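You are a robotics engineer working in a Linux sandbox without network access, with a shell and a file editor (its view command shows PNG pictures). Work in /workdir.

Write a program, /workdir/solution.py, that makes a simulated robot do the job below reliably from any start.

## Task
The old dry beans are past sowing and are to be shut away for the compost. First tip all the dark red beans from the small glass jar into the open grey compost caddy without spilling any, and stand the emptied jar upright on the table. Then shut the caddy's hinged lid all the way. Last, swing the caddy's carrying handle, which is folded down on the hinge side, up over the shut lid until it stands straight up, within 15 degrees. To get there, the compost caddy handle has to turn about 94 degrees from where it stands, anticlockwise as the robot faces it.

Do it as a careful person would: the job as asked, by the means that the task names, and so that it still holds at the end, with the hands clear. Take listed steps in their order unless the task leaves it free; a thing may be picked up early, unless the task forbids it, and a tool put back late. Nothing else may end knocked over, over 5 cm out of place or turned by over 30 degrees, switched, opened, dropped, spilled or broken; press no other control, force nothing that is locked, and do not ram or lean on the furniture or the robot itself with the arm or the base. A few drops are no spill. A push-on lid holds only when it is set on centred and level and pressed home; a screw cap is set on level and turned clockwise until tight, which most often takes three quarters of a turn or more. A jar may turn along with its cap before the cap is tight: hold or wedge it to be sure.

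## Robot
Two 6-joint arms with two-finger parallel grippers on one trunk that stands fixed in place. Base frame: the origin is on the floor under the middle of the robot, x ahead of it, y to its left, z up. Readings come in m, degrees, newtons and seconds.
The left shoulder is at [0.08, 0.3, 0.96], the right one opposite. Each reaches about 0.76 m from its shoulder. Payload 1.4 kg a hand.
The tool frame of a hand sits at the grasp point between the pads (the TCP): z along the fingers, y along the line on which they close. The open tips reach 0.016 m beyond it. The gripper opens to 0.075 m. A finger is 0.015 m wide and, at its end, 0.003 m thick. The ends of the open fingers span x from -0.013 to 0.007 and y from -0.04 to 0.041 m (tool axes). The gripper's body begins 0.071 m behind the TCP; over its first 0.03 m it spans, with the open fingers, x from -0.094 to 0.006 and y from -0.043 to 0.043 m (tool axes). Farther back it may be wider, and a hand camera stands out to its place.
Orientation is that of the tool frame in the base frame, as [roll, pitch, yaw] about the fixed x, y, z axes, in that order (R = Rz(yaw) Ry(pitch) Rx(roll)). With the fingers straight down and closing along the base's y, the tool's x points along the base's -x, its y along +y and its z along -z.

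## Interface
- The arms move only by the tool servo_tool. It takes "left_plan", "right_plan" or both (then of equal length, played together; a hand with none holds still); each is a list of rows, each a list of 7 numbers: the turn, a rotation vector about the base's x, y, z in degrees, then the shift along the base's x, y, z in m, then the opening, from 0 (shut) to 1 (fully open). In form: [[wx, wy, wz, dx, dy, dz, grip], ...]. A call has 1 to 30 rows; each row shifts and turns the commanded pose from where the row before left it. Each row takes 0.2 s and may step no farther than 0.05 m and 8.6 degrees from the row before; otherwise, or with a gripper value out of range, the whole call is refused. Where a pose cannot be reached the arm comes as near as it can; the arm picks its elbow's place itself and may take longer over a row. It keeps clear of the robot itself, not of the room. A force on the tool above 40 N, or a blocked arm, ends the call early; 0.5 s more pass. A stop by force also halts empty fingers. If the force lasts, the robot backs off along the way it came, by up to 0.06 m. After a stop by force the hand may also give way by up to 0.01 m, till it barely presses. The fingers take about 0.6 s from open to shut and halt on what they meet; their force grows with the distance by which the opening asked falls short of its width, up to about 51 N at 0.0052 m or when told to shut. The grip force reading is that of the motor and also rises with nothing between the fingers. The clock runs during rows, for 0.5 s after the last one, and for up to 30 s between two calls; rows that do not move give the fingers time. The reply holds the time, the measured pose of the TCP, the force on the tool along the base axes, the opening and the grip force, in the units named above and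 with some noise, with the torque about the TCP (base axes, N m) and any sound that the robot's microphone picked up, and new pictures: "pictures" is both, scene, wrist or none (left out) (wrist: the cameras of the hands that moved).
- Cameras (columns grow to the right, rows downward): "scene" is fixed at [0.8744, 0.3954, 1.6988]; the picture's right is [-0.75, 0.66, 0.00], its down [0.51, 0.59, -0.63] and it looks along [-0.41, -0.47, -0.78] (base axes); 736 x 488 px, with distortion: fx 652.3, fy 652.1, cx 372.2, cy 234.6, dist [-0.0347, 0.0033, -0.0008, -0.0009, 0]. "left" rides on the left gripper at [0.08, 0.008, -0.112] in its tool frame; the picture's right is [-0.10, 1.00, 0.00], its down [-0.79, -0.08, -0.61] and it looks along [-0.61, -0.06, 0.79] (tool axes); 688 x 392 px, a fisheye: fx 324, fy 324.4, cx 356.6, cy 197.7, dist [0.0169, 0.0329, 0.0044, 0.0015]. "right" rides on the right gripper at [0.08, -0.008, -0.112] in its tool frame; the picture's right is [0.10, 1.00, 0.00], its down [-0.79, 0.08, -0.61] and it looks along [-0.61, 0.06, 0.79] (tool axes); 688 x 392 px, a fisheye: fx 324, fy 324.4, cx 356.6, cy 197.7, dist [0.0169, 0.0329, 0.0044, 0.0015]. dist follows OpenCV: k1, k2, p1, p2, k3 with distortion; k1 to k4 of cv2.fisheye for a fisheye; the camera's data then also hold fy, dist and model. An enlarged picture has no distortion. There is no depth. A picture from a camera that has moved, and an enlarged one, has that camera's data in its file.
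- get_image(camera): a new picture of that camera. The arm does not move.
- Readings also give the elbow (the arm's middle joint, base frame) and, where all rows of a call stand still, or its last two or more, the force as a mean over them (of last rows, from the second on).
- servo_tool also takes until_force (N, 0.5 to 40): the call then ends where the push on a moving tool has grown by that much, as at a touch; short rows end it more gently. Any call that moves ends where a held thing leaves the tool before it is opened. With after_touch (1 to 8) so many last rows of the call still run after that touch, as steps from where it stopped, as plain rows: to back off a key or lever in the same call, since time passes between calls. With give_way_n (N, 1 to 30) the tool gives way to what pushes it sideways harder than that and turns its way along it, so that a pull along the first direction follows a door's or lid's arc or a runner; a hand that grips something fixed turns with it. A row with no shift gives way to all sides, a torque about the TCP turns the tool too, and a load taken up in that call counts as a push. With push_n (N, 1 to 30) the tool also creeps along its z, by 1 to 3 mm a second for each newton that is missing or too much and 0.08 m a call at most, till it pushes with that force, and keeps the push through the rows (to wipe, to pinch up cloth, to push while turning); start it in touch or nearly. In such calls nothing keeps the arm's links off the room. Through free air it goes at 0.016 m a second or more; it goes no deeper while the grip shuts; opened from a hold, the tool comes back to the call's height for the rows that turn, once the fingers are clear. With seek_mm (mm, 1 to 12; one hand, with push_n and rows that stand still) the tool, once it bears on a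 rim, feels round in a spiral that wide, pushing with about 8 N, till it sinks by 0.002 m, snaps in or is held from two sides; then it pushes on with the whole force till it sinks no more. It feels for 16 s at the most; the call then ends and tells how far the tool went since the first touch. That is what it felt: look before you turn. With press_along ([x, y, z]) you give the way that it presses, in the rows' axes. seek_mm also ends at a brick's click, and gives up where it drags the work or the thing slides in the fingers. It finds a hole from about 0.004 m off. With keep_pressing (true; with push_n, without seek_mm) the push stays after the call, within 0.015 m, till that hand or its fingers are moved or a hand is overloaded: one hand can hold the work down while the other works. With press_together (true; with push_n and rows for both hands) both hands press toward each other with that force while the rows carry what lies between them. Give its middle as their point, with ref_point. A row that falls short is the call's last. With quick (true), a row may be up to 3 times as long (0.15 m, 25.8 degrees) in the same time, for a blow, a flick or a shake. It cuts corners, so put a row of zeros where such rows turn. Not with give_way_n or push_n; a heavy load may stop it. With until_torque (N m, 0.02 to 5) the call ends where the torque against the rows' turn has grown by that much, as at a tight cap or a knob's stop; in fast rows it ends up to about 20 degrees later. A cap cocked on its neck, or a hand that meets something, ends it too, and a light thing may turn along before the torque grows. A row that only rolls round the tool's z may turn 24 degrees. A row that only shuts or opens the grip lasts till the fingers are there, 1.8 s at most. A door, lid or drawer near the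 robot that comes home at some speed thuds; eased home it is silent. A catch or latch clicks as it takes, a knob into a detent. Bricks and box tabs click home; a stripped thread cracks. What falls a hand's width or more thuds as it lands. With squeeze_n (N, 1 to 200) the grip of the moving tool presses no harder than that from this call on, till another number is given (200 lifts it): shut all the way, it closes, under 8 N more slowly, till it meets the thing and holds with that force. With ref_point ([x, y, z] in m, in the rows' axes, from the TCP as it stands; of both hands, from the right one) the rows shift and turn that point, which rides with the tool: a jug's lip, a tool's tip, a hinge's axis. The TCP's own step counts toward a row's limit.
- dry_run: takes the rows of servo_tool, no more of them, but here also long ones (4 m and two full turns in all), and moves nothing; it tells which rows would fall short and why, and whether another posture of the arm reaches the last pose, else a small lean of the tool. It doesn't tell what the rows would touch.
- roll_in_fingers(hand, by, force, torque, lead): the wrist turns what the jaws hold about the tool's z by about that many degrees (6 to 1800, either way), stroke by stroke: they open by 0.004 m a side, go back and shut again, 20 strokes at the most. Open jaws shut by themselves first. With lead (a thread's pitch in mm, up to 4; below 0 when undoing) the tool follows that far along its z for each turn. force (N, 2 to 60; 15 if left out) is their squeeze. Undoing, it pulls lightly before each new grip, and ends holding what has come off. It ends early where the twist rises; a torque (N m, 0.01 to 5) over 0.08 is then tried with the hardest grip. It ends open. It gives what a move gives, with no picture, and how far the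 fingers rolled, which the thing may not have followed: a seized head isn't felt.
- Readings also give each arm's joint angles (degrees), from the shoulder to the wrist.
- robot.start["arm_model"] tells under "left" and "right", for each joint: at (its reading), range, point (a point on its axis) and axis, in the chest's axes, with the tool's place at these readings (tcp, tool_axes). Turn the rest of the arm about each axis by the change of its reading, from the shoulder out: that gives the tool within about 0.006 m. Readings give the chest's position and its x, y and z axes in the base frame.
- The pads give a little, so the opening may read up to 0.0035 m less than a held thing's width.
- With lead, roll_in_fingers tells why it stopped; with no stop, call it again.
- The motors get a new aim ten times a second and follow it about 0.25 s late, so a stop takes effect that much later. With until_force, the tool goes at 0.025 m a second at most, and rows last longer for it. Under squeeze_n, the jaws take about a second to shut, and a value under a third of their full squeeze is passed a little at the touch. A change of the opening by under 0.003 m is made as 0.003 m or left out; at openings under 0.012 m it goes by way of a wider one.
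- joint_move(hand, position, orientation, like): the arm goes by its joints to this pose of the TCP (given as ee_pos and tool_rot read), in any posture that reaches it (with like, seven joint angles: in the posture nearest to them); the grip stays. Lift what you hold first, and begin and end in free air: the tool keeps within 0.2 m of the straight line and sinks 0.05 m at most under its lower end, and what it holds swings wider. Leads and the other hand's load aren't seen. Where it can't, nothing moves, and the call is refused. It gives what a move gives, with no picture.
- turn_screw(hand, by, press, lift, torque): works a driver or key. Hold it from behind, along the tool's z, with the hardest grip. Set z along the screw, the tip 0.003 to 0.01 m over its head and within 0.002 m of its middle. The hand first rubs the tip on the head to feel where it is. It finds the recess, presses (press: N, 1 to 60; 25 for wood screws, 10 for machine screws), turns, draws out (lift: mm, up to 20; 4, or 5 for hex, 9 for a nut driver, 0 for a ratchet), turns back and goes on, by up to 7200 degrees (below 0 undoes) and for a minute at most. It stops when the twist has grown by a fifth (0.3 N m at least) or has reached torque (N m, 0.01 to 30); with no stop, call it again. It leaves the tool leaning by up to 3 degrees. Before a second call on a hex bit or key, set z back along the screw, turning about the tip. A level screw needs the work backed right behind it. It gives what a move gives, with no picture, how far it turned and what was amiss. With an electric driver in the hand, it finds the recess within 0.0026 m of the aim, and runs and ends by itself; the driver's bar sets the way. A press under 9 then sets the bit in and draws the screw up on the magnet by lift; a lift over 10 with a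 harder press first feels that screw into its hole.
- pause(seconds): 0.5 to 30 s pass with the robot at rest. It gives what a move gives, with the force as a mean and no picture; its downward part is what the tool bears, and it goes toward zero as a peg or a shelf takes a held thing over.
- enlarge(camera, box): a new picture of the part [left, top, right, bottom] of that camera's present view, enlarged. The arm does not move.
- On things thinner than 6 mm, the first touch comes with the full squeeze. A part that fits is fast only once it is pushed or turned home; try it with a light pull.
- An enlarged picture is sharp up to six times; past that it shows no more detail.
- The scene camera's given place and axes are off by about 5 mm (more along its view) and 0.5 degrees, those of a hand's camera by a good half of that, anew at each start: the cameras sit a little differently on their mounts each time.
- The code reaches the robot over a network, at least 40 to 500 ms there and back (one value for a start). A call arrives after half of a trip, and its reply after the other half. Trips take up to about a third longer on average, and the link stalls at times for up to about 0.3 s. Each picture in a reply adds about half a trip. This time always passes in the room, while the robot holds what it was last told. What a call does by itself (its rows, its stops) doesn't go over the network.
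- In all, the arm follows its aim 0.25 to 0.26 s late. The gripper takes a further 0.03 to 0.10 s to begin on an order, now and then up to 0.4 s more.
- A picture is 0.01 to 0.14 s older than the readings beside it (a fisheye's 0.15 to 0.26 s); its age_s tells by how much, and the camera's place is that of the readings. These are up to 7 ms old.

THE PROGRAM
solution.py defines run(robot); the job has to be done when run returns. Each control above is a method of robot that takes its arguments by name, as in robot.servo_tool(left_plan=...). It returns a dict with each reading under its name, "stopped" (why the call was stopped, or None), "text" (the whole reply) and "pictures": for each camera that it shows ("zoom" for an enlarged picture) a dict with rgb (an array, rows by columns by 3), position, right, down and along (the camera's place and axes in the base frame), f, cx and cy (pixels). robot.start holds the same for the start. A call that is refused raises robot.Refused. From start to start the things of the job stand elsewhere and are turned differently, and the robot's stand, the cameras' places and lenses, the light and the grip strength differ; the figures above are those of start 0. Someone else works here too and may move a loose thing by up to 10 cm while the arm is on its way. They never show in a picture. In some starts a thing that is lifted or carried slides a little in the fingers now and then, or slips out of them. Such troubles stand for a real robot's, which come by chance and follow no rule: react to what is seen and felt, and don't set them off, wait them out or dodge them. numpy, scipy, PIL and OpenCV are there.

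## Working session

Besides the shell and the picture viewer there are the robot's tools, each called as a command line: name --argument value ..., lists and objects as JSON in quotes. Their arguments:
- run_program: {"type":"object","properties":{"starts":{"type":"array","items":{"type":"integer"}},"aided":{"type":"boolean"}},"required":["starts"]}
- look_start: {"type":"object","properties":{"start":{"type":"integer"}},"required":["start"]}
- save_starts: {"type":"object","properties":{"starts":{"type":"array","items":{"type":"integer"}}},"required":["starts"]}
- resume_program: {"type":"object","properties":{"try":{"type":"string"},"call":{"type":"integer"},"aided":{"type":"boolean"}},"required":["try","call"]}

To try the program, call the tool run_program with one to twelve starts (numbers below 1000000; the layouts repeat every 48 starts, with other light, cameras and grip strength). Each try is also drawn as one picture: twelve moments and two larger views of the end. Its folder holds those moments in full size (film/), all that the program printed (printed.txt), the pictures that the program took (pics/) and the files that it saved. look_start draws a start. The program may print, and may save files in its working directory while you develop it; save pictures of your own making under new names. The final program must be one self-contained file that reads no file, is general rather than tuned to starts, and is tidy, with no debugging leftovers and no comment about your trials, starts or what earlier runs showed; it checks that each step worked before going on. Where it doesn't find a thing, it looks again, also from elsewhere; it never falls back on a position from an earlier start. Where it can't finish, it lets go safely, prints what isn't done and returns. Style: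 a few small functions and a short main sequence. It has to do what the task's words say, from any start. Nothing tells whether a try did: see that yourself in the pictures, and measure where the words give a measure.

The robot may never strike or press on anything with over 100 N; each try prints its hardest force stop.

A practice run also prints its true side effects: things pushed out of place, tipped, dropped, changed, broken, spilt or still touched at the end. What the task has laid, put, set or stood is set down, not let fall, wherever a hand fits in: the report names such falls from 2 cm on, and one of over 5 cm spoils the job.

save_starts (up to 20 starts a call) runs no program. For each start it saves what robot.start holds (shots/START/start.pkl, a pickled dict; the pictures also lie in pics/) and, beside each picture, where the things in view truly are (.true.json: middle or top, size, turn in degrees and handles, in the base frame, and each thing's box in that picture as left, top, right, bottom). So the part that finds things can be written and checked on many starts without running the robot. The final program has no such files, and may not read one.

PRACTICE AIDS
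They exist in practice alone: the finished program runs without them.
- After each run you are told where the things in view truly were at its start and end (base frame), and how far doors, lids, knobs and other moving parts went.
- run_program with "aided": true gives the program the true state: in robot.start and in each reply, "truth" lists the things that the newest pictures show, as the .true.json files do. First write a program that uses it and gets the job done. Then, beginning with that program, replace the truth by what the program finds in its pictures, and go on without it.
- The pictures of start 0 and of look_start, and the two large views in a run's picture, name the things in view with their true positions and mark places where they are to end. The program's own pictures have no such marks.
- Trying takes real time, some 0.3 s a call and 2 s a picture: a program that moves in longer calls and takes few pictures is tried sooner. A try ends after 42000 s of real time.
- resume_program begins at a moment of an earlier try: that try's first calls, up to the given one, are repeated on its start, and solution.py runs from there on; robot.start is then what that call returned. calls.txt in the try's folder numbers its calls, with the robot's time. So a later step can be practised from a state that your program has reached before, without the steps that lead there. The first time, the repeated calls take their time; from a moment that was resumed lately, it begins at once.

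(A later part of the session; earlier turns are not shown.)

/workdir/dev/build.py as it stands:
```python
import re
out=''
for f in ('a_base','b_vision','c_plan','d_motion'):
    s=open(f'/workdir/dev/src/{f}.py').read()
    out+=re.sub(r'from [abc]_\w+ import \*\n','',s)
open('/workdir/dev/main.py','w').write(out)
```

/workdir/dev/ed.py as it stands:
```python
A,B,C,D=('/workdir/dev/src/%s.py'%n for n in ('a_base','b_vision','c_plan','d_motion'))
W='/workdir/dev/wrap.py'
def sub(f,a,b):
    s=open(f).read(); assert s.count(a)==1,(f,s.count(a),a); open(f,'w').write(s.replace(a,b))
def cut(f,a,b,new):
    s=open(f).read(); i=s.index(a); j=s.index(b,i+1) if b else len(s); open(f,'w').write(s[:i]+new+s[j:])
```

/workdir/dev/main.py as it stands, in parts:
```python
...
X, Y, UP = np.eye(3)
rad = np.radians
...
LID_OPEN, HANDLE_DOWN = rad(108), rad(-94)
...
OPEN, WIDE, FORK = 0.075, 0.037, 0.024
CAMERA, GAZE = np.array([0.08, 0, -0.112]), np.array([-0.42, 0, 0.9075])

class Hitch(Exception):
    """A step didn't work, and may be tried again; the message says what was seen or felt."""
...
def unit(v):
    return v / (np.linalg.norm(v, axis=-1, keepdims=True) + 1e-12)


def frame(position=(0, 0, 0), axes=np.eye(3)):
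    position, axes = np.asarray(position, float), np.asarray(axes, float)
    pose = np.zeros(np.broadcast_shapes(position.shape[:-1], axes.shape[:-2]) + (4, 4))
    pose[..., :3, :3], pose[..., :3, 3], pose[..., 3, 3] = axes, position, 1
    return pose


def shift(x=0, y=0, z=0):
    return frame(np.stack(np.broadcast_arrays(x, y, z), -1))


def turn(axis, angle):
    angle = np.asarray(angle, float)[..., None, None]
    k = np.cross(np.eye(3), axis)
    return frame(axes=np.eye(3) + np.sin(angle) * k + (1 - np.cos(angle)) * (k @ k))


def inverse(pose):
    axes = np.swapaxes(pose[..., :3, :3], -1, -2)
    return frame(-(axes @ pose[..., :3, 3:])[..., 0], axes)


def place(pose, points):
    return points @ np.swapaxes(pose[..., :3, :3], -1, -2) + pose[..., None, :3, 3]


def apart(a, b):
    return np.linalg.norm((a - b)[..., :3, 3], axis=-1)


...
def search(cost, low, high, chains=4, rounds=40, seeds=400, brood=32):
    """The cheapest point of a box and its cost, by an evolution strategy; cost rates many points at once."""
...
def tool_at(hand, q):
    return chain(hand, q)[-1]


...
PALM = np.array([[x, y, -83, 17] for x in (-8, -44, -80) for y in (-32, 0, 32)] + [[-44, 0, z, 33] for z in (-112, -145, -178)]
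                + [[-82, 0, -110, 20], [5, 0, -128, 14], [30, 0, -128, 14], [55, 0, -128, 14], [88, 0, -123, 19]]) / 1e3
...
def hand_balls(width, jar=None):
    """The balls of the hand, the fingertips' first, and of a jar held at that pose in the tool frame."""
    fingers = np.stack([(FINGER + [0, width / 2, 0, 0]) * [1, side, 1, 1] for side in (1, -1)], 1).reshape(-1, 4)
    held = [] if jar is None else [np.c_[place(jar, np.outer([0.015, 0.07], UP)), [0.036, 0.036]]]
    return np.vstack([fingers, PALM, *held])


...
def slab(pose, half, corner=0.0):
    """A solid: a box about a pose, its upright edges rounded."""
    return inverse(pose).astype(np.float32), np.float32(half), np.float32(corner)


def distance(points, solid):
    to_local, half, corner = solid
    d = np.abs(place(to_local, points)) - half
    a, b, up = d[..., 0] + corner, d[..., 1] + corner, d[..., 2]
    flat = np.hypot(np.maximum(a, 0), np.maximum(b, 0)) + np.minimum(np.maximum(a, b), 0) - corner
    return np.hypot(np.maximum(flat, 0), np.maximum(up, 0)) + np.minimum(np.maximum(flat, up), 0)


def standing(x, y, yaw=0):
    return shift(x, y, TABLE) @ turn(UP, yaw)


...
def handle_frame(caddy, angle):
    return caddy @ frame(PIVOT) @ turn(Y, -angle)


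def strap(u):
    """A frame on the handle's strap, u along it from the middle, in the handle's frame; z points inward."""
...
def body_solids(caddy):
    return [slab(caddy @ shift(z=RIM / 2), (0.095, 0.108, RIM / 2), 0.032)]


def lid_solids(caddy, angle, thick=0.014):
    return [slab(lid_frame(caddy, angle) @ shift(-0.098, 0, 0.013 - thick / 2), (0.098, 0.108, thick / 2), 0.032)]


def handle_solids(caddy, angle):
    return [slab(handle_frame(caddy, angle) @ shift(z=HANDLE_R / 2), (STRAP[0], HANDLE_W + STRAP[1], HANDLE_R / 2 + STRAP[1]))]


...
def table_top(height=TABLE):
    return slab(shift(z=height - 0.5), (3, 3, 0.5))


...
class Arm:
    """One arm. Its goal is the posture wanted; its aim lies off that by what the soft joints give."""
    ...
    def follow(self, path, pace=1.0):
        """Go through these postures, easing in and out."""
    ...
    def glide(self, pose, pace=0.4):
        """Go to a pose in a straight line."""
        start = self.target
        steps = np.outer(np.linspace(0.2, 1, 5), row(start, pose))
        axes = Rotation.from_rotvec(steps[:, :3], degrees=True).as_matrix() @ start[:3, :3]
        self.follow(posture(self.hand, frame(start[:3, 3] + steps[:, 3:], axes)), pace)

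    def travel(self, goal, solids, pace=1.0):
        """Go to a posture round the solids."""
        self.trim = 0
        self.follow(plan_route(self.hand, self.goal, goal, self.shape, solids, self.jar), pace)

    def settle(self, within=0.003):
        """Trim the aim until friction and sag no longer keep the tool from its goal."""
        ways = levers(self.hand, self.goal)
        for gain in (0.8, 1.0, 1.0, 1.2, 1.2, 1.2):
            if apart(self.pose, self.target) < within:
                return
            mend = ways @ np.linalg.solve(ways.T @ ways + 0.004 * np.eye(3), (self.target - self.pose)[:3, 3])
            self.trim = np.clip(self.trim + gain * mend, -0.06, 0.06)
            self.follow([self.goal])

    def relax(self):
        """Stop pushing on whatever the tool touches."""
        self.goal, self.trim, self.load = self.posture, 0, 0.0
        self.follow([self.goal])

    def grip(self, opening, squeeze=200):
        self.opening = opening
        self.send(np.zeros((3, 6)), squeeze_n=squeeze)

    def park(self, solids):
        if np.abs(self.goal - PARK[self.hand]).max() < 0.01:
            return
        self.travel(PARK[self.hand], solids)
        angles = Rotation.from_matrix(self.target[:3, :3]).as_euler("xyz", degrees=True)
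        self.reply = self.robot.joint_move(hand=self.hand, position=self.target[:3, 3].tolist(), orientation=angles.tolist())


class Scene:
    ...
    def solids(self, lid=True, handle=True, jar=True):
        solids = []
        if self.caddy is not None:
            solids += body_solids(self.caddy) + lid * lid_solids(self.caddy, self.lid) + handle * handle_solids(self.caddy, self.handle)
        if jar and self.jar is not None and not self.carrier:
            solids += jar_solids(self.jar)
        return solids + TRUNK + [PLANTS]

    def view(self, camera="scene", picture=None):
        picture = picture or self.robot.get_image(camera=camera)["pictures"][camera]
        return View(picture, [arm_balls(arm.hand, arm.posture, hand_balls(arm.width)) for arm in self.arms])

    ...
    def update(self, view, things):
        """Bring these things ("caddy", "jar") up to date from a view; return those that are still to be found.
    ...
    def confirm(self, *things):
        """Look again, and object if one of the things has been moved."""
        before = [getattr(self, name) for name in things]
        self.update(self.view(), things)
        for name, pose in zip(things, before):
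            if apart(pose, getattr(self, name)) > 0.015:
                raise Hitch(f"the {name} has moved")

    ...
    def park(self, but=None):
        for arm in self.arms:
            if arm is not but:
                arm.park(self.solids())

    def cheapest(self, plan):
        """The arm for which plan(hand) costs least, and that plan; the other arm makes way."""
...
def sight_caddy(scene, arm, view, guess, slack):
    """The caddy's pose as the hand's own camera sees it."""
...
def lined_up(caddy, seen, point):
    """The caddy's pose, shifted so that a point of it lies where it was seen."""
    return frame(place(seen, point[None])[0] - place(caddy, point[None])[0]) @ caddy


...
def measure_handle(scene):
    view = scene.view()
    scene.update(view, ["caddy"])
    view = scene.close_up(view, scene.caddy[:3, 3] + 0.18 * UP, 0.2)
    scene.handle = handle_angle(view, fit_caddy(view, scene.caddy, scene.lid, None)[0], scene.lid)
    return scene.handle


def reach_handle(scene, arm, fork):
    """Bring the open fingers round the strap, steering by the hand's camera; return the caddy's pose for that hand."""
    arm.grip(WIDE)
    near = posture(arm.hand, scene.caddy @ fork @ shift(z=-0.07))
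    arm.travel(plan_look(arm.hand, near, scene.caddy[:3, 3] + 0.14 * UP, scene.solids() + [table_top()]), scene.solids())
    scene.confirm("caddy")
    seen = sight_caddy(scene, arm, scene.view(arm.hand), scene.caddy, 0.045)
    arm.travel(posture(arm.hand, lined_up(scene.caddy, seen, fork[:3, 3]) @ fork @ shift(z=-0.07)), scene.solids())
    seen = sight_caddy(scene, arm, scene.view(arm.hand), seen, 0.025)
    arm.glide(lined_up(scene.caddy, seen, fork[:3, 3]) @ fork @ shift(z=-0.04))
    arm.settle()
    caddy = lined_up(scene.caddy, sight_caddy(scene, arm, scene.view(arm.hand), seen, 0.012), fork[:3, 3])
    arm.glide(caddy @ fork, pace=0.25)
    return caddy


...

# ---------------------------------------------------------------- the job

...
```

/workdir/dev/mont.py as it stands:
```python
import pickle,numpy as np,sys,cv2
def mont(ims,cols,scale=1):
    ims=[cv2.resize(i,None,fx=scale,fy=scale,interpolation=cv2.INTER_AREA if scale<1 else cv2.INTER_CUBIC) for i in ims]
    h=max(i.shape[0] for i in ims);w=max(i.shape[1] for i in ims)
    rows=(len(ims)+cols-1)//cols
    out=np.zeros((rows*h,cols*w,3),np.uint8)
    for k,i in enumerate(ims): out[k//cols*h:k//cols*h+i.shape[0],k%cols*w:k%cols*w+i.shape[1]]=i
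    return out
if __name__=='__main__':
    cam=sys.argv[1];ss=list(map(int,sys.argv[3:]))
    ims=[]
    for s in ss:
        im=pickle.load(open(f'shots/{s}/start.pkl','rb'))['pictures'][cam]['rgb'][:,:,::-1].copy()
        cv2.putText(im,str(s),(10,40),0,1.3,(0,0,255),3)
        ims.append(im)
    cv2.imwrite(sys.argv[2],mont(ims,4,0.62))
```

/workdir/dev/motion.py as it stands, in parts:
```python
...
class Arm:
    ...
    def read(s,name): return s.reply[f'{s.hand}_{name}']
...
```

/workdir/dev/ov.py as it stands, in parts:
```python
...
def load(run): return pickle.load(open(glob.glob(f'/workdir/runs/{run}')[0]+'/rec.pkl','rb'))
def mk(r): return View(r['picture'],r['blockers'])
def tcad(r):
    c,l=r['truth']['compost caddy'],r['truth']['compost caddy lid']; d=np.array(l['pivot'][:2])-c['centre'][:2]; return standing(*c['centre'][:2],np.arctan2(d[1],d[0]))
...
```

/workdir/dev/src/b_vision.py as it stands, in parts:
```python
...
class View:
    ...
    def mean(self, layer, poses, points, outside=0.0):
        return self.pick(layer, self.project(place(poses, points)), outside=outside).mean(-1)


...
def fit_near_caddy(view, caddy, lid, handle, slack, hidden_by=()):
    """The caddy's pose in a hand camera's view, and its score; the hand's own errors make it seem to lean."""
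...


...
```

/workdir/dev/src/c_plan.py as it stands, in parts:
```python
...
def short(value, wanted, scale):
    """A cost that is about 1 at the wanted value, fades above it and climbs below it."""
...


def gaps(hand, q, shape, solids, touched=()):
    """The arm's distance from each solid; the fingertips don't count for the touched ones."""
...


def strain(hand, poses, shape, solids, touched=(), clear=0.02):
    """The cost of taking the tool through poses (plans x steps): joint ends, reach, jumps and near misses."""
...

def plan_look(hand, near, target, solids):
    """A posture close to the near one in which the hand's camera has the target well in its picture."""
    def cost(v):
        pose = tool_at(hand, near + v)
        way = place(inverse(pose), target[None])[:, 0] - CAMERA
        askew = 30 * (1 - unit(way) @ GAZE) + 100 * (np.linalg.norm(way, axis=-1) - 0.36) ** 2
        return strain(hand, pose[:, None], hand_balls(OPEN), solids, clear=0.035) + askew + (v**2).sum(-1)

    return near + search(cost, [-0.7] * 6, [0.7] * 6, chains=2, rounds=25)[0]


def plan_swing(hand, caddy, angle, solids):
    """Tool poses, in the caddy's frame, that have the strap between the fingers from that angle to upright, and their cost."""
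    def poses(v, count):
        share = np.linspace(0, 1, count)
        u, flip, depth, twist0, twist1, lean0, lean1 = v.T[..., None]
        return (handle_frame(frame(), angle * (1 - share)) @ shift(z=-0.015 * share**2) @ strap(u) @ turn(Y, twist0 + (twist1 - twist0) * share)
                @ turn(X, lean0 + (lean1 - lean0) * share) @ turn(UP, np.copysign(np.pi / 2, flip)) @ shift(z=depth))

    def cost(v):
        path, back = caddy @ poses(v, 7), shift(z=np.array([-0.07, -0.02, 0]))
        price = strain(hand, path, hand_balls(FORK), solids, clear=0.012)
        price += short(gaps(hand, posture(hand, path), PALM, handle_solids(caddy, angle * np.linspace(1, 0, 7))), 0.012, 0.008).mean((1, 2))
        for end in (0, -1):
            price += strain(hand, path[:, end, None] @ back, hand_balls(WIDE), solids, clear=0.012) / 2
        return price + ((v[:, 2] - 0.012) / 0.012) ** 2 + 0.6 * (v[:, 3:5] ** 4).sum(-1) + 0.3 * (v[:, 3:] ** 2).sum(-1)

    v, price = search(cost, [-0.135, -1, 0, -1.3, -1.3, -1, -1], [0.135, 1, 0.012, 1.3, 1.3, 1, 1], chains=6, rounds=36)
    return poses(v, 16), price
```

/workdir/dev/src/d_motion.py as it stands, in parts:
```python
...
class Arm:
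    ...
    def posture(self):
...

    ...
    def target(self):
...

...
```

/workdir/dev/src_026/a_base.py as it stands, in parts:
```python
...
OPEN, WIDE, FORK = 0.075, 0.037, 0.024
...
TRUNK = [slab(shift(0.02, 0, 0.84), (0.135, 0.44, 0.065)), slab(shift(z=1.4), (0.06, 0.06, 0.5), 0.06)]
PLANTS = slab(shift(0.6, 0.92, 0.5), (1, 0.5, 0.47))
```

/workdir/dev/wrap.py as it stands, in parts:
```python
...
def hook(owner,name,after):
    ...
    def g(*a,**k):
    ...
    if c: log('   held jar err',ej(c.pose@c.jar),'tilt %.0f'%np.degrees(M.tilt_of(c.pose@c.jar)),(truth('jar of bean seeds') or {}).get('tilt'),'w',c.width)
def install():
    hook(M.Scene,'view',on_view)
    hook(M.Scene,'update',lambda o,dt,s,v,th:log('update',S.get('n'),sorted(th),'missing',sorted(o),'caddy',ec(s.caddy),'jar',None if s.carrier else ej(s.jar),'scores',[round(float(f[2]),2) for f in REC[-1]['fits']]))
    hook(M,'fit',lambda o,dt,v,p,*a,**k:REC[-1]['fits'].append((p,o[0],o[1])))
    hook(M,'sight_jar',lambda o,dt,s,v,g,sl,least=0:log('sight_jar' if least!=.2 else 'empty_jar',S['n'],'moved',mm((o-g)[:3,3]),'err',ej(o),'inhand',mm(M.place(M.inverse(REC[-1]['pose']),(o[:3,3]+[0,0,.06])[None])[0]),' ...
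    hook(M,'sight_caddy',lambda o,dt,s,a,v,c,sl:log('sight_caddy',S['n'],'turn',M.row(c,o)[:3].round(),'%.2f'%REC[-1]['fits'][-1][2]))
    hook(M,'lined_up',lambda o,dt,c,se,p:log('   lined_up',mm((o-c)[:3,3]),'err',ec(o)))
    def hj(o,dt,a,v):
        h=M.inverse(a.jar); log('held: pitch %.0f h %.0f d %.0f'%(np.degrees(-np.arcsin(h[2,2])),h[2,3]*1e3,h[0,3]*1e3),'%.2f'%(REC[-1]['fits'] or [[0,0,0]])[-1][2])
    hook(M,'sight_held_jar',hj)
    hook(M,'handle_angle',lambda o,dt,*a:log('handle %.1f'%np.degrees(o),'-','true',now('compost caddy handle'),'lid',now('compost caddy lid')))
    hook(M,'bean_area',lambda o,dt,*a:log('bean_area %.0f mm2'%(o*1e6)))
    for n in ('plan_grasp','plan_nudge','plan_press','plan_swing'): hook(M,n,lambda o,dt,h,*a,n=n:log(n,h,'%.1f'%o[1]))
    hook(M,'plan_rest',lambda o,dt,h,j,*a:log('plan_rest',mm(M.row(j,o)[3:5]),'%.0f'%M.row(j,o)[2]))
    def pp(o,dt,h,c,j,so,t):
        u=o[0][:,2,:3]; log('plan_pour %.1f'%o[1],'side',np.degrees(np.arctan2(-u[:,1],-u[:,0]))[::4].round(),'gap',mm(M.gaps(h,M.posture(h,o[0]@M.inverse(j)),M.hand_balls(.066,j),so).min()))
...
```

View /workdir/dev/v.png

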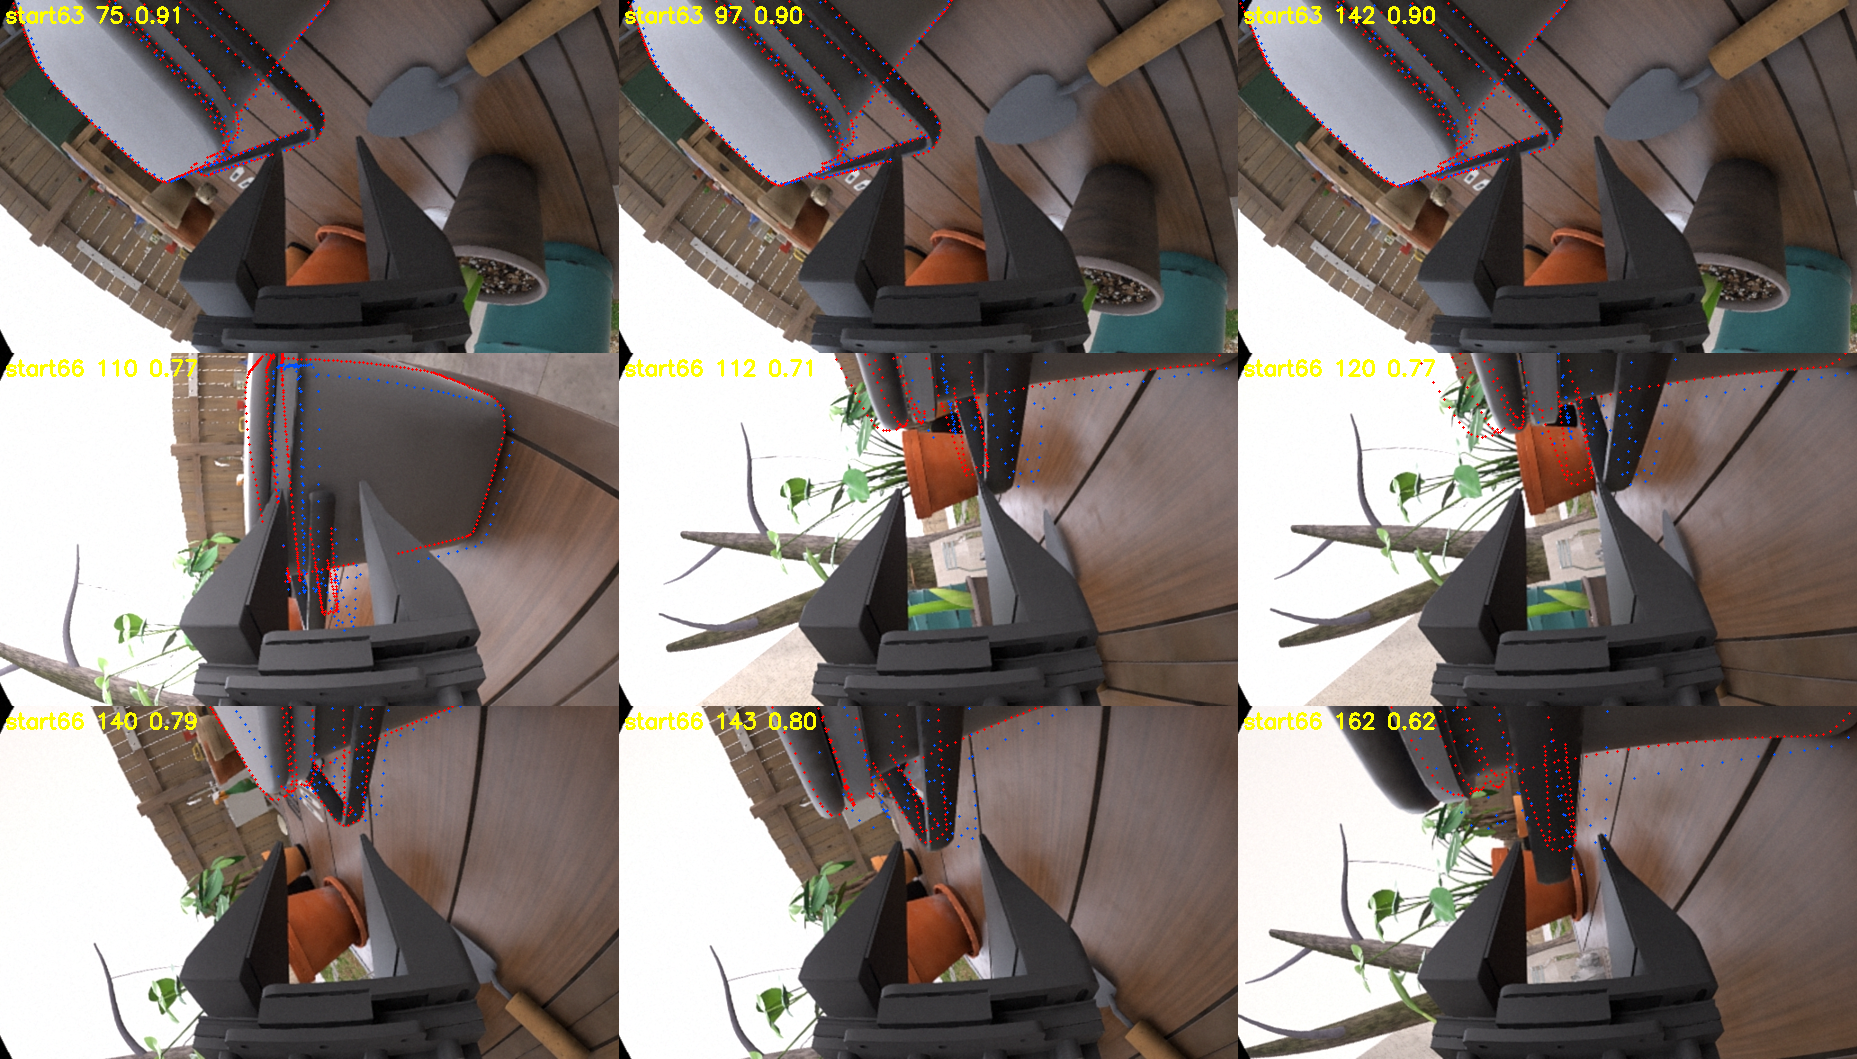

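```bash
cd /workdir/dev; cat e11.py; cat > e12.py <<'E'
"""where the strap was, in the tool frame, at the insertion (by the last wrist fit)"""
from ov import *
np.set_printoptions(precision=0)
for run in sys.argv[1:]:
  for d in sorted(glob.glob(f'/workdir/runs/{run}')):
    R=pickle.load(open(d+'/rec.pkl','rb')); C=pickle.load(open(d+'/calls.pkl','rb'))
    W=[r for r in R if r['step']=='raise_handle' and r['camera']!='scene' and r['fits']]
    for r in W[2::3]:
        h=r['camera']; o=C[r['n']]['o']; o2=C[r['n']+1]['o']
        pose=frame(o[h+'_ee_pos'],Rotation.from_euler('xyz',o[h+'_tool_rot'],degrees=True).as_matrix())
        f=r['fits'][0][1]; u=np.linspace(-.22,.22,441); S=inverse(pose)@handle_frame(f,HANDLE_DOWN)@strap(u)
        k=np.linalg.norm(S[:,:3,3]-[-.003,0,0],axis=1).argmin()
        q=posture(h,pose); so=body_solids(f)+lid_solids(f,0)
        print(d[-7:],h[0],'u %4.0f'%(u[k]*1e3),'strap at',S[k,:3,3]*1e3,'along',S[k,:3,1]*100,'inward',S[k,:3,2]*100,'palm gap %.0f'%(gaps(h,q,PALM,so).min()*1e3),'cam %.0f'%(distance(place(pose,CAMERA[None]),so[0])[0]*1e3),'w %.1f'%(o2[h+'_gripper_width']*1e3),'%.2f'%r['fits'][0][2])
E
python e12.py '025*' '026_start5[1-9]' '026_start6*' '027*'
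```

```text
import sys,pickle,time; sys.path.insert(0,'/workdir/dev/src')
from c_plan import *
np.set_printoptions(precision=0,suppress=True,linewidth=170)
L=pickle.load(open('/workdir/dev/layouts.pkl','rb'))
deg=np.degrees
for s in range(int(sys.argv[1]),48,2):
    t=time.time(); c=standing(*L[s]['caddy']); j=standing(*L[s]['jar'])
    W=TRUNK+[PLANTS,table_top()]+body_solids(c)+lid_solids(c,0)+jar_solids(j)
    S={h:plan_swing(h,c,HANDLE_DOWN,W) for h in BASE}; b=min(S,key=lambda h:S[h][1]); P=S[b][0]
    H=inverse(handle_frame(frame(),np.array([HANDLE_DOWN,0])))@P[[0,-1]]
    W2=W+handle_solids(c,HANDLE_DOWN); near=posture(b,c@P[0]@shift(z=-.07)); tg=c[:3,3]+.14*UP; q=plan_look(b,near,tg,W2); way=place(inverse(tool_at(b,q)),tg[None])[0]-CAMERA
    Q=posture(b,c@P)
    print('%2d x%3.0f y%4.0f yaw%4.0f %s %4.1f/%4.1f tcp y%4.0f r%3.0f twist%3.0f%4.0f lean%3.0f%4.0f gap%3.0f%3.0f room%3.0f look%3.0f d%3.0f %.0fs'%(s,*np.multiply(L[s]['caddy'],[1e3,1e3,57.3]),b[0],S[b][1],min(99,max(x[1] for x in S.values())),*H[0,1:3,3]*1e3,*deg(np.arcsin(H[:,0,2])),*deg(np.arctan2(np.abs(H[:,1,2]),-H[:,2,2])),gaps(b,Q,hand_balls(FORK),W).min()*1e3,gaps(b,Q[0],hand_balls(WIDE),W).min()*1e3,deg(joint_room(Q).min()),deg(np.arccos(unit(way)@GAZE)),np.linalg.norm(way)*1e3,time.time()-t),flush=True)
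start15 l u  108 strap at [-4. -4. -4.] along [-88. -22.  41.] inward [ 37. -88.  31.] palm gap 34 cam 103 w 42.2 0.88Traceback (most recent call last):
  File "/workdir/dev/e12.py", line 14, in <module>
    print(d[-7:],h[0],'u %4.0f'%(u[k]*1e3),'strap at',S[k,:3,3]*1e3,'along',S[k,:3,1]*100,'inward',S[k,:3,2]*100,'palm gap %.0f'%(gaps(h,q,PALM,so).min()*1e3),'cam %.0f'%(distance(place(pose,CAMERA[None]),so[0])[0]*1e3),'w %.1f'%(o2[h+'_gripper_width']*1e3),'%.2f'%r['fits'][0][2])
                                                                                                                                                                                                                                      ~~^^^^^^^^^^^^^^^^^^^^
KeyError: 'right_gripper_width'
```

```bash
cd /workdir/dev; python - <<'E'
from ed import *
sub('e12.py',"""    for r in W[2::3]:
        h=r['camera']; o=C[r['n']]['o']; o2=C[r['n']+1]['o']
""","""    for r in W:
        h=r['camera']; o=C[r['n']]['o']; c2=C[r['n']+1]; o2=c2['o']
        if c2['kw'].get('squeeze_n')!=10: continue
""")
E
python e12.py '026_start5[1-9]' '026_start6*' '027*' | sed 's/\. / /g; s/\.\]/]/g'
```

```text
start50 r u -106 strap at [-4 -2 -0] along [ 11  -0 -99] inward [99  4 11] palm gap 53 cam 65 w 24.9 0.89
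start60 r u -103 strap at [-4  1  0] along [ -0 -12 -99] inward [98 19 -3] palm gap 57 cam 72 w 25.0 0.94
start63 l u  109 strap at [-4 -1 -1] along [-90 -14  41] inward [ 30 -89  35] palm gap 37 cam 106 w 25.1 0.91
start63 l u  108 strap at [-2  0  2] along [-87 -21  45] inward [ 37 -87  32] palm gap 39 cam 105 w 25.1 0.90
start63 l u  109 strap at [-6 -5 -9] along [-91 -15  40] inward [ 31 -88  36] palm gap 31 cam 103 w 25.1 0.91
start63 l u  109 strap at [-4 -2 -4] along [-90 -15  41] inward [ 30 -89  34] palm gap 33 cam 103 w 25.1 0.90
start64 r u  106 strap at [-5  0 -0] along [ -9 -29  95] inward [ 95 -30  -1] palm gap 40 cam 54 w 25.0 0.83
start65 r u  108 strap at [-5 -2 -1] along [-23 -29  93] inward [ 94 -32  13] palm gap 42 cam 56 w 24.9 0.88
start66 l u  108 strap at [-1 16 -0] along [ -6   3 100] inward [ 99 -10   6] palm gap 30 cam 44 w 25.2 0.77
start66 l u  108 strap at [-3  1  0] along [-15 -35  92] inward [ 97 -25   6] palm gap 30 cam 45 w 27.5 0.80
start66 l u  106 strap at [-4  2 -0] along [ -0   3 100] inward [100  -7   1] palm gap 38 cam 52 w 23.8 0.62
start67 l u  -99 strap at [-3  3 -1] along [ 10  -7 -99] inward [99  9  9] palm gap 76 cam 105 w 24.8 0.89
start69 r u -104 strap at [-4 -1  0] along [ -9  -5 -99] inward [99  7 -9] palm gap 42 cam 55 w 24.8 0.89
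start71 r u  106 strap at [-5  2  0] along [ -3 -20  98] inward [ 99 -14   0] palm gap 38 cam 51 w 24.0 0.95
start72 l u  105 strap at [-6 -2 -2] along [-35 -33  88] inward [ 90 -38  22] palm gap 50 cam 87 w 25.0 0.98
start73 l u -107 strap at [-0  2  3] along [-49 -50  71] inward [ 73 -68   3] palm gap 38 cam 55 w 29.4 1.06
start75 r u  105 strap at [-3  2  0] along [ -5  -5 100] inward [100  -7   5] palm gap 53 cam 65 w 25.0 0.93
```

```bash
cd /workdir/dev; cat > g9.py <<'E'
"""wrist caddy fits in the handle step: as run, and refitted from the truth"""
from ov import *
np.set_printoptions(precision=0)
for run in sys.argv[1:]:
  for d in sorted(glob.glob(f'/workdir/runs/{run}')):
    R=pickle.load(open(d+'/rec.pkl','rb')); o=[]
    for r in [r for r in R if r['step']=='raise_handle' and r['camera']!='scene' and r['fits']]:
        v=mk(r); t=tcad(r); g,f,sc=r['fits'][0]
        pt=place(inverse(t),r['pose'][None,:3,3])[0]; pt=np.array([.127,np.sign(pt[1])*.1,.151])
        f2,s2=max((fit_near_caddy(v,t,0,HANDLE_DOWN,k) for k in (.012,.025)),key=lambda x:x[1])
        e=lambda p:(place(p,pt[None])-place(t,pt[None]))[0]*1e3
        o.append('%s%.2f%s'%(str(e(f)).replace('.',''),sc,'' if np.linalg.norm(e(f)-e(f2))<6 else ' ALT%s%.2f'%(str(e(f2)).replace('.',''),s2)))
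    print(d[-7:],' '.join(o).replace('  ',' ').replace('[ ','['),flush=True)
E
(OMP_NUM_THREADS=1 python g9.py '026_start5[1-9]' '026_start6*' > o1.txt &  OMP_NUM_THREADS=1 python g9.py '027*' > o2.txt; wait); cat o1.txt o2.txt
```

```text
start51 [-8 9 10]0.91 [-9 5 17]0.88 ALT[13 -34 11]0.84 [-9 6 17]0.88 ALT[4 -13  5]0.83
start52 [4  8 -15]0.86 [4  9 -10]0.89 [3  8 -10]0.93 ALT[19 -7 1]0.85
start53 [8 -4 -19]0.91 [14 -1 -9]0.90 ALT[5 10 -10]0.85 [13 -0 -5]0.90
start54 [1 12 -13]0.84 ALT[15 12 -14]0.93 [14 1 -8]0.84 [15 -0 -7]0.90
start55 [8 4 -9]0.88 [11  2 -10]0.94 [12 1 -9]0.94
start56 [-10 -2 13]0.79 [-10  6  7]0.84 [-7 8 7]0.94
start57 [-4 3 8]0.83 [-3 1 2]0.93 [-2 -1 2]0.94
start58 [-8 -3 -2]0.93 ALT[-0 -1 -3]0.95 [-1 -2 -4]0.84 [-0 -1 -5]0.90
start59 [-11 -10  9]0.87 [-10 -4 12]0.92 ALT[4 -9 2]0.85 [-9 -3 12]0.93
start61 [4 3 1]0.88 [7 -2 5]0.89 [11 -1 6]0.92
start62 [-10  7 30]0.85 ALT[-3 6 29]0.77 [-12  5 25]0.87 [-8 3 24]0.93 ALT[3 3 15]0.74
start50 [9  4 -11]0.93 [11 -0 -13]0.92 [11 -4 -11]0.89
start60 [-8 3 1]0.92 ALT[-14  0  1]0.89 [-13  4  6]0.86 ALT[18 13 0]0.81 [-13  3  7]0.94
start63 [-3 1 6]0.80 [-8 8 7]0.91 [-8 5 6]0.91 ALT[-3 3 2]0.92 [-2 -1 7]0.78 [-9 9 7]0.91 [-7 5 6]0.90 [-2 0 7]0.79 [-6 8 6]0.90 [-8 5 6]0.91 [-5 1 8]0.77 [-3 4 4]0.90 [-5 3 5]0.90
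start64 [3 3 -8]0.68 [2 3 5]0.90 [0 5 5]0.83
start65 [-4 7 19]0.86 [-7 0 13]0.87 [-5 -0 12]0.88
start66 [19 -14 10]0.77 ALT[-10 -2 13]0.79 [7 -10 27]0.71 [-6 -8 35]0.77 ALT[10 -5 25]0.73 [-17 -4 38]0.83 ALT[-2 -10 27]0.68 [-10 -1 19]0.79 ALT[4 -9 17]0.77 [-5 -10 17]0.80 [7 -9 7]0.72 ALT[4 -2 7]0.73 [11 -15 15]0.71 ALT[3 -6 11]0.69 [6 -16 11]0.62 ALT[5 16 2]0.70
start67 [1 -6 0]0.79 [-3 1 -4]0.87 [-1 -1 -0]0.89
start69 [-4 -1 9]0.86 [3 0 10]0.87 [0 1 11]0.89
start71 [-6 -3 15]0.81 [-2 -5 8]0.82 [-3 -8 8]0.95
start72 [-2 -0 5]0.92 [-7 1 6]0.97 [-8 -1 5]0.98
start73 [1 -24  4]0.77 [3 -9 -2]1.00 [3 -6 -2]1.06
start75 [5 7 -1]0.94 [3 8 3]0.96 [4 6 4]0.93
```

```bash
cd /workdir/dev; (OMP_NUM_THREADS=1 python e11.py 0 > a0.txt &  OMP_NUM_THREADS=1 python e11.py 1 > a1.txt; wait); python - <<'E'
from ed import *
cut(C,"def plan_look(",None,'''def plan_look(hand, near, target, solids):
    """A posture close to the near one in which the hand's camera looks down on the target."""
    def cost(v):
        pose = tool_at(hand, near + v)
        way = place(inverse(pose), target[None])[:, 0] - CAMERA
        askew = 30 * (1 - unit(way) @ GAZE) + 100 * (np.linalg.norm(way, axis=-1) - 0.36) ** 2
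        low = short(place(pose, CAMERA[None])[:, 0, 2] - target[2], 0.16, 0.04)
        return strain(hand, pose[:, None], hand_balls(OPEN), solids, clear=0.035) + askew + low + (v**2).sum(-1)

    return near + search(cost, [-0.9] * 6, [0.9] * 6, chains=2, rounds=25)[0]


def overlap(forks):
    """How far the finger that pushes the strap reaches past it, for tool poses in the handle's frame."""
    pad = PAD + np.sign(forks[..., 0, 1])[..., None, None] * Y * FORK / 2
    outside = distance(place(forks, pad), slab(turn(Y, np.pi / 2), (HANDLE_R, HANDLE_W, 9), HANDLE_BEND))
    return np.minimum(outside.max(-1), -outside.min(-1))


def plan_swing(hand, caddy, angle, solids):
    """Tool poses, in the caddy's frame, that have the strap between the fingers from that angle to upright, and their cost."""
    def forks(v, count):
        share = np.linspace(0, 1, count)
        u, flip, depth, twist0, twist1, lean0, lean1 = v.T[..., None]
        return (shift(z=-0.015 * share**2) @ strap(u) @ turn(Y, twist0 + (twist1 - twist0) * share)
                @ turn(X, lean0 + (lean1 - lean0) * share) @ turn(UP, np.copysign(np.pi / 2, flip)) @ shift(z=depth))

    def cost(v):
        angles, back = np.linspace(angle, 0, 7), shift(z=np.array([-0.07, -0.02, 0]))
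        path = handle_frame(caddy, angles) @ forks(v, 7)
        palm = gaps(hand, posture(hand, path), PALM, body_solids(caddy) + handle_solids(caddy, angles))
        price = strain(hand, path, hand_balls(FORK), solids, clear=0.012) + short(overlap(forks(v, 7)).min(-1), 0.01, 0.003)
        price += short(palm[:, 0, 0], 0.035, 0.012) + short(palm[..., 1], 0.012, 0.008).mean(-1)
        for end in (0, -1):
            price += strain(hand, path[:, end, None] @ back, hand_balls(WIDE), solids, clear=0.012) / 2
        return price + ((v[:, 2] - 0.012) / 0.012) ** 2 + 0.6 * (v[:, 3:5] ** 4).sum(-1) + 0.3 * (v[:, 3:] ** 2).sum(-1)

    v, price = search(cost, [-0.135, -1, 0, -1.3, -1.3, -1, -1], [0.135, 1, 0.03, 1.3, 1.3, 1, 1], chains=6, rounds=36)
    return handle_frame(frame(), np.linspace(angle, 0, 16)) @ forks(v, 16), price
''')
sub(A,"CAMERA, GAZE =","PAD = np.array([[-13, 0, 16], [7, 0, 16], [-30, 0, -25], [5, 0, -25]]) / 1e3\nCAMERA, GAZE =")
s=open('e11.py').read()
s=s.replace("room%3.0f look%3.0f d%3.0f %.0fs'","room%3.0f look%3.0f d%3.0f ov%3.0f palm%3.0f up%4.0f'").replace("time.time()-t)","overlap(inverse(handle_frame(frame(),np.linspace(HANDLE_DOWN,0,16)))@P).min()*1e3,gaps(b,Q[0],PALM,body_solids(c))[0]*1e3,(place(tool_at(b,q),CAMERA[None])[0,2]-tg[2])*1e3)")
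open('e11.py','w').write(s)
E
(OMP_NUM_THREADS=1 python e11.py 0 > o1.txt &  OMP_NUM_THREADS=1 python e11.py 1 > o2.txt; wait); sort -n o1.txt o2.txt | awk '{ if (1) print }' | sed 's/  */ /g' > o.txt; python - <<'E'
import re
new={int(l.split()[0]):l.strip() for l in open('/workdir/dev/o.txt')}
old={int(l.split()[0]):re.sub(' +',' ',l.strip()) for f in('a0','a1') for l in open(f'/workdir/dev/{f}.txt')}
for s in range(48):
    c=float(re.search(r'[lr] ([0-9.]+)/',new[s]).group(1))
    if c>1.6 or s in(18,16,0): print(new[s]); print('      old',old[s][old[s].index('yaw')+3:].split(' ',2)[-1][:75]) if c>3 else 0
E
```

```text
0 x521 y 96 yaw -88 l 1.1/ 1.1 tcp y-104 r116 twist 14 1 lean102 94 gap 10 20 room 16 look 3 d347 ov 14 palm 62 up 195
5 x458 y 184 yaw 125 r 1.8/ 6.4 tcp y 106 r116 twist 33 -8 lean105 97 gap 9 16 room 17 look 1 d355 ov 14 palm 51 up 219
15 x533 y 165 yaw 35 l 18.8/99.0 tcp y 100 r119 twist 58 24 lean 95 64 gap 1 2 room 18 look 2 d339 ov 7 palm 31 up 252
      old l 5.6/99.0 tcp y 109 r122 twist 59 9 lean 98 58 gap 8 10 room 19 look 2 d33
16 x506 y 11 yaw 118 r 1.2/ 2.2 tcp y 105 r115 twist 18 -8 lean104 94 gap 10 19 room 12 look 2 d351 ov 14 palm 59 up 195
18 x508 y 83 yaw 49 l 1.3/50.1 tcp y 107 r115 twist 14 4 lean111 85 gap 10 20 room 13 look 4 d343 ov 13 palm 59 up 194
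25 x402 y 169 yaw 76 l 6.0/17.5 tcp y-101 r120 twist 45 -23 lean 33 31 gap 5 8 room 27 look 4 d321 ov 9 palm 49 up 228
      old l 2.6/ 6.1 tcp y-101 r125 twist 44 -24 lean 45 29 gap 10 13 room 30 look 2 
29 x579 y 87 yaw 37 l 1.7/99.0 tcp y 107 r115 twist 29 -4 lean112 93 gap 10 17 room 19 look 2 d347 ov 14 palm 49 up 218
37 x571 y-107 yaw 145 l 2.3/ 2.7 tcp y-100 r124 twist 20 -47 lean 25 9 gap 10 16 room 9 look 4 d370 ov 13 palm 79 up 192
40 x414 y-238 yaw 97 l 1.9/ 3.1 tcp y 101 r125 twist 16 -30 lean 12 17 gap 11 17 room 12 look 6 d380 ov 15 palm 87 up 187
```

```bash
cd /workdir/dev; python - <<'E'
import sys; sys.path.insert(0,'/workdir/dev')
from ov import *
a=cv2.imread('/workdir/shots/15/pics/000_scene.png'); fs=sorted(glob.glob('/workdir/runs/027_start63/film/*')); print(len(fs))
R=load('027_start63'); r=[r for r in R if r['n']==71][0]
b=r['picture']['rgb'][:,:,::-1]
r=[r for r in R if r['step']=='raise_handle' and r['camera']=='scene' and r['n']>71][0]
cv2.imwrite('v.png',mont([a,r['picture']['rgb'][:,:,::-1].copy(),b.copy(),cv2.imread('/workdir/shots/15/pics/000_left.png')],2))
E
```

```text
12
```

View /workdir/dev/v.png

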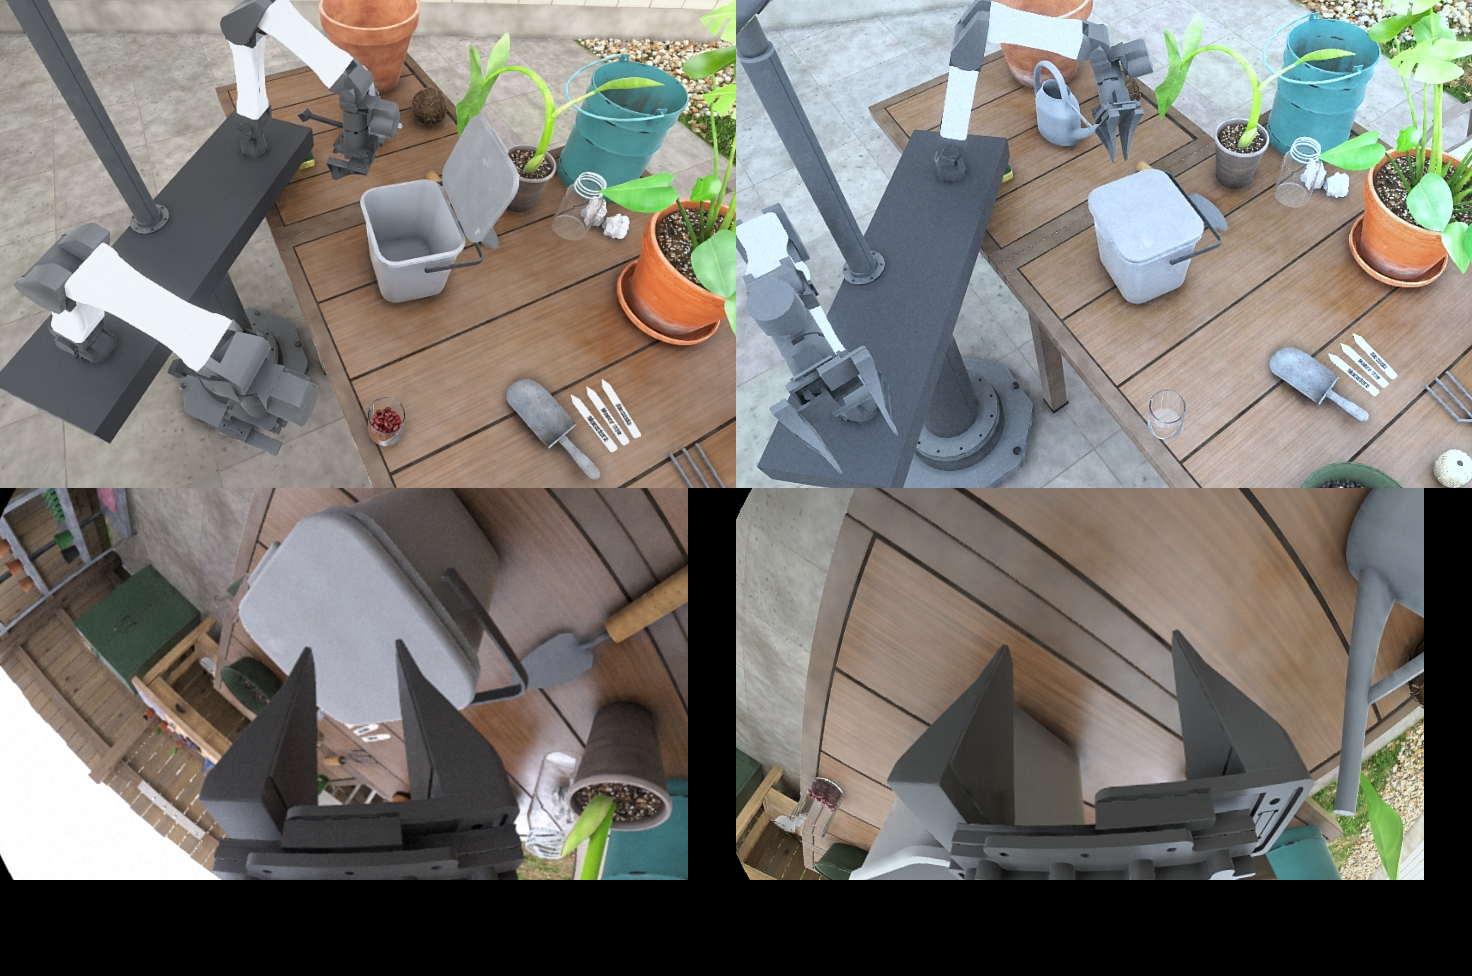

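```bash
cd /workdir/dev; cat > e13.py <<'E'
import sys,pickle,time; sys.path.insert(0,'/workdir/dev/src')
from c_plan import *
np.set_printoptions(precision=0,suppress=True,linewidth=170)
L=pickle.load(open('/workdir/dev/layouts.pkl','rb'))
for s in map(int,sys.argv[1:]):
  for rep in range(2):
    c=standing(*L[s]['caddy']); j=standing(*L[s]['jar'])
    W=[PLANTS]+body_solids(c)+lid_solids(c,0)+TRUNK+[table_top()]
    P,cost=plan_swing('left',c,HANDLE_DOWN,W); Q=posture('left',c@P); F=inverse(handle_frame(frame(),np.linspace(HANDLE_DOWN,0,16)))@P
    print(s,'%.1f'%cost,'twist',np.degrees(np.arcsin(F[[0,-1],0,2])),'ov',overlap(F)[:8]*1e3,'\n  plants',gaps('left',Q,hand_balls(FORK),W)[:8,0]*1e3,'body',gaps('left',Q,hand_balls(FORK),W)[:8,1:3].min(1)*1e3,'wide',gaps('left',Q[0],hand_balls(WIDE),W)[:3]*1e3,'tcp',F[0,:3,3]*1e3)
E
OMP_NUM_THREADS=1 python e13.py 15 25
```

```text
15 18.1 twist [58. 25.] ov [ 7.  9. 11. 12. 13. 15. 17. 18.] 
  plants [ 2.  4.  7. 20. 29. 36. 44. 52.] body [13. 12. 10.  8.  5.  2.  3. 12.] wide [2. 9. 9.] tcp [ 20.  99. 119.]
15 18.0 twist [59. 47.] ov [ 8.  9. 10. 11. 12. 13. 13. 14.] 
  plants [ 3.  5. 10. 24. 36. 44. 53. 63.] body [12. 10.  9.  7.  4.  3.  3.  6.] wide [3. 9. 8.] tcp [ 22.  99. 119.]
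25 6.1 twist [ 43. -20.] ov [ 9. 11. 13. 13. 13. 13. 12. 12.] 
  plants [  9.  26.  44.  60.  72.  81.  92. 106.] body [12. 12. 11.  9.  6.  5. 12. 12.] wide [ 9.  8. 19.] tcp [   8. -100.  120.]
25 6.0 twist [ 45. -27.] ov [ 9. 11. 12. 12. 12. 12. 11. 11.] 
  plants [ 10.  25.  42.  59.  72.  80.  91. 103.] body [12. 13. 11.  9.  6.  5. 11. 12.] wide [10.  9. 19.] tcp [   9. -101.  120.]
```

```bash
cd /workdir/dev; python - <<'E'
from ed import *
sub(D,'''            self.follow([self.goal])

    def relax''','''            self.follow([self.goal])
        if apart(self.pose, self.target) > within + 0.008:
            self.relax()
            raise Hitch(f"something holds the {self.hand} arm back")

    def relax''')
sub(D,'''        self.goal, self.trim, self.load = self.posture, 0, 0.0
        self.follow([self.goal])
''','''        self.goal, self.trim = self.posture, 0
        self.follow([self.goal])
''')
cut(D,"def reach_handle(","# ---------------------------------------------------------------- the job",'''def face_handle(scene, arm, fork):
    """Bring the open fingers up to the strap, steering by the hand's camera; return the caddy's pose for that hand."""
    arm.grip(WIDE)
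    near = posture(arm.hand, scene.caddy @ fork @ shift(z=-0.07))
    arm.travel(plan_look(arm.hand, near, scene.caddy[:3, 3] + 0.14 * UP, scene.solids() + [table_top()]), scene.solids())
    scene.confirm("caddy")
    seen = sight_caddy(scene, arm, scene.view(arm.hand), scene.caddy, 0.045)
    arm.travel(posture(arm.hand, lined_up(scene.caddy, seen, fork[:3, 3]) @ fork @ shift(z=-0.07)), scene.solids())
    seen = sight_caddy(scene, arm, scene.view(arm.hand), seen, 0.02)
    arm.glide(lined_up(scene.caddy, seen, fork[:3, 3]) @ fork @ shift(z=-0.04))
    arm.settle()
    return lined_up(scene.caddy, sight_caddy(scene, arm, scene.view(arm.hand), seen, 0.008), fork[:3, 3])


def swing_handle(scene, arm, caddy, swing):
    """Swing the handle up between fingers that don't pinch it, so that the arm's errors can't drag the caddy."""
    arm.glide(caddy @ swing[0], pace=0.25)
    arm.grip(FORK, squeeze=10)
    if arm.width > FORK + 0.0025:
        arm.grip(arm.width + 0.005)
    arm.trim = 0
    arm.follow(posture(arm.hand, caddy @ swing[1:]), pace=0.4)
    scene.handle = 0
    for _ in range(3):
        arm.settle(0.005)
        if not rad(4) < abs(measure_handle(scene)) < rad(25):
            break
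        arm.glide(handle_frame(caddy, -scene.handle) @ inverse(handle_frame(caddy, 0)) @ arm.target, pace=0.3)


def handle_stands(scene):
    scene.park()
    return abs(measure_handle(scene)) < rad(9)


def raise_handle(scene):
    if handle_stands(scene):
        return
    arm, swing = scene.cheapest(lambda hand: plan_swing(hand, scene.caddy, scene.handle, scene.solids(handle=False) + [table_top()]))
    caddy = face_handle(scene, arm, swing[0])
    try:
        swing_handle(scene, arm, caddy, swing)
    finally:
        arm.grip(WIDE)
        arm.glide(arm.target @ shift(z=-0.07))
    if not handle_stands(scene):
        raise Hitch("the handle doesn't stand straight up")


''')
sub(W,"def install():\n","def install():\n    sw=M.Arm.follow\n    def fo(a,path,pace=1.0):\n        if len(path)==15 and S.get('step')=='raise_handle': S['scene'].view(a.hand)\n        sw(a,path,pace)\n    M.Arm.follow=fo\n    hook(M.Scene,'__init__',lambda o,dt,s,r:S.update(scene=s))\n")
E
python build.py; python -m pyflakes main.py; grep -n "relax" main.py
```

```text
804:            self.relax()
807:    def relax(self):
1012:    arm.relax()
python3.13: No module named pyflakes
```

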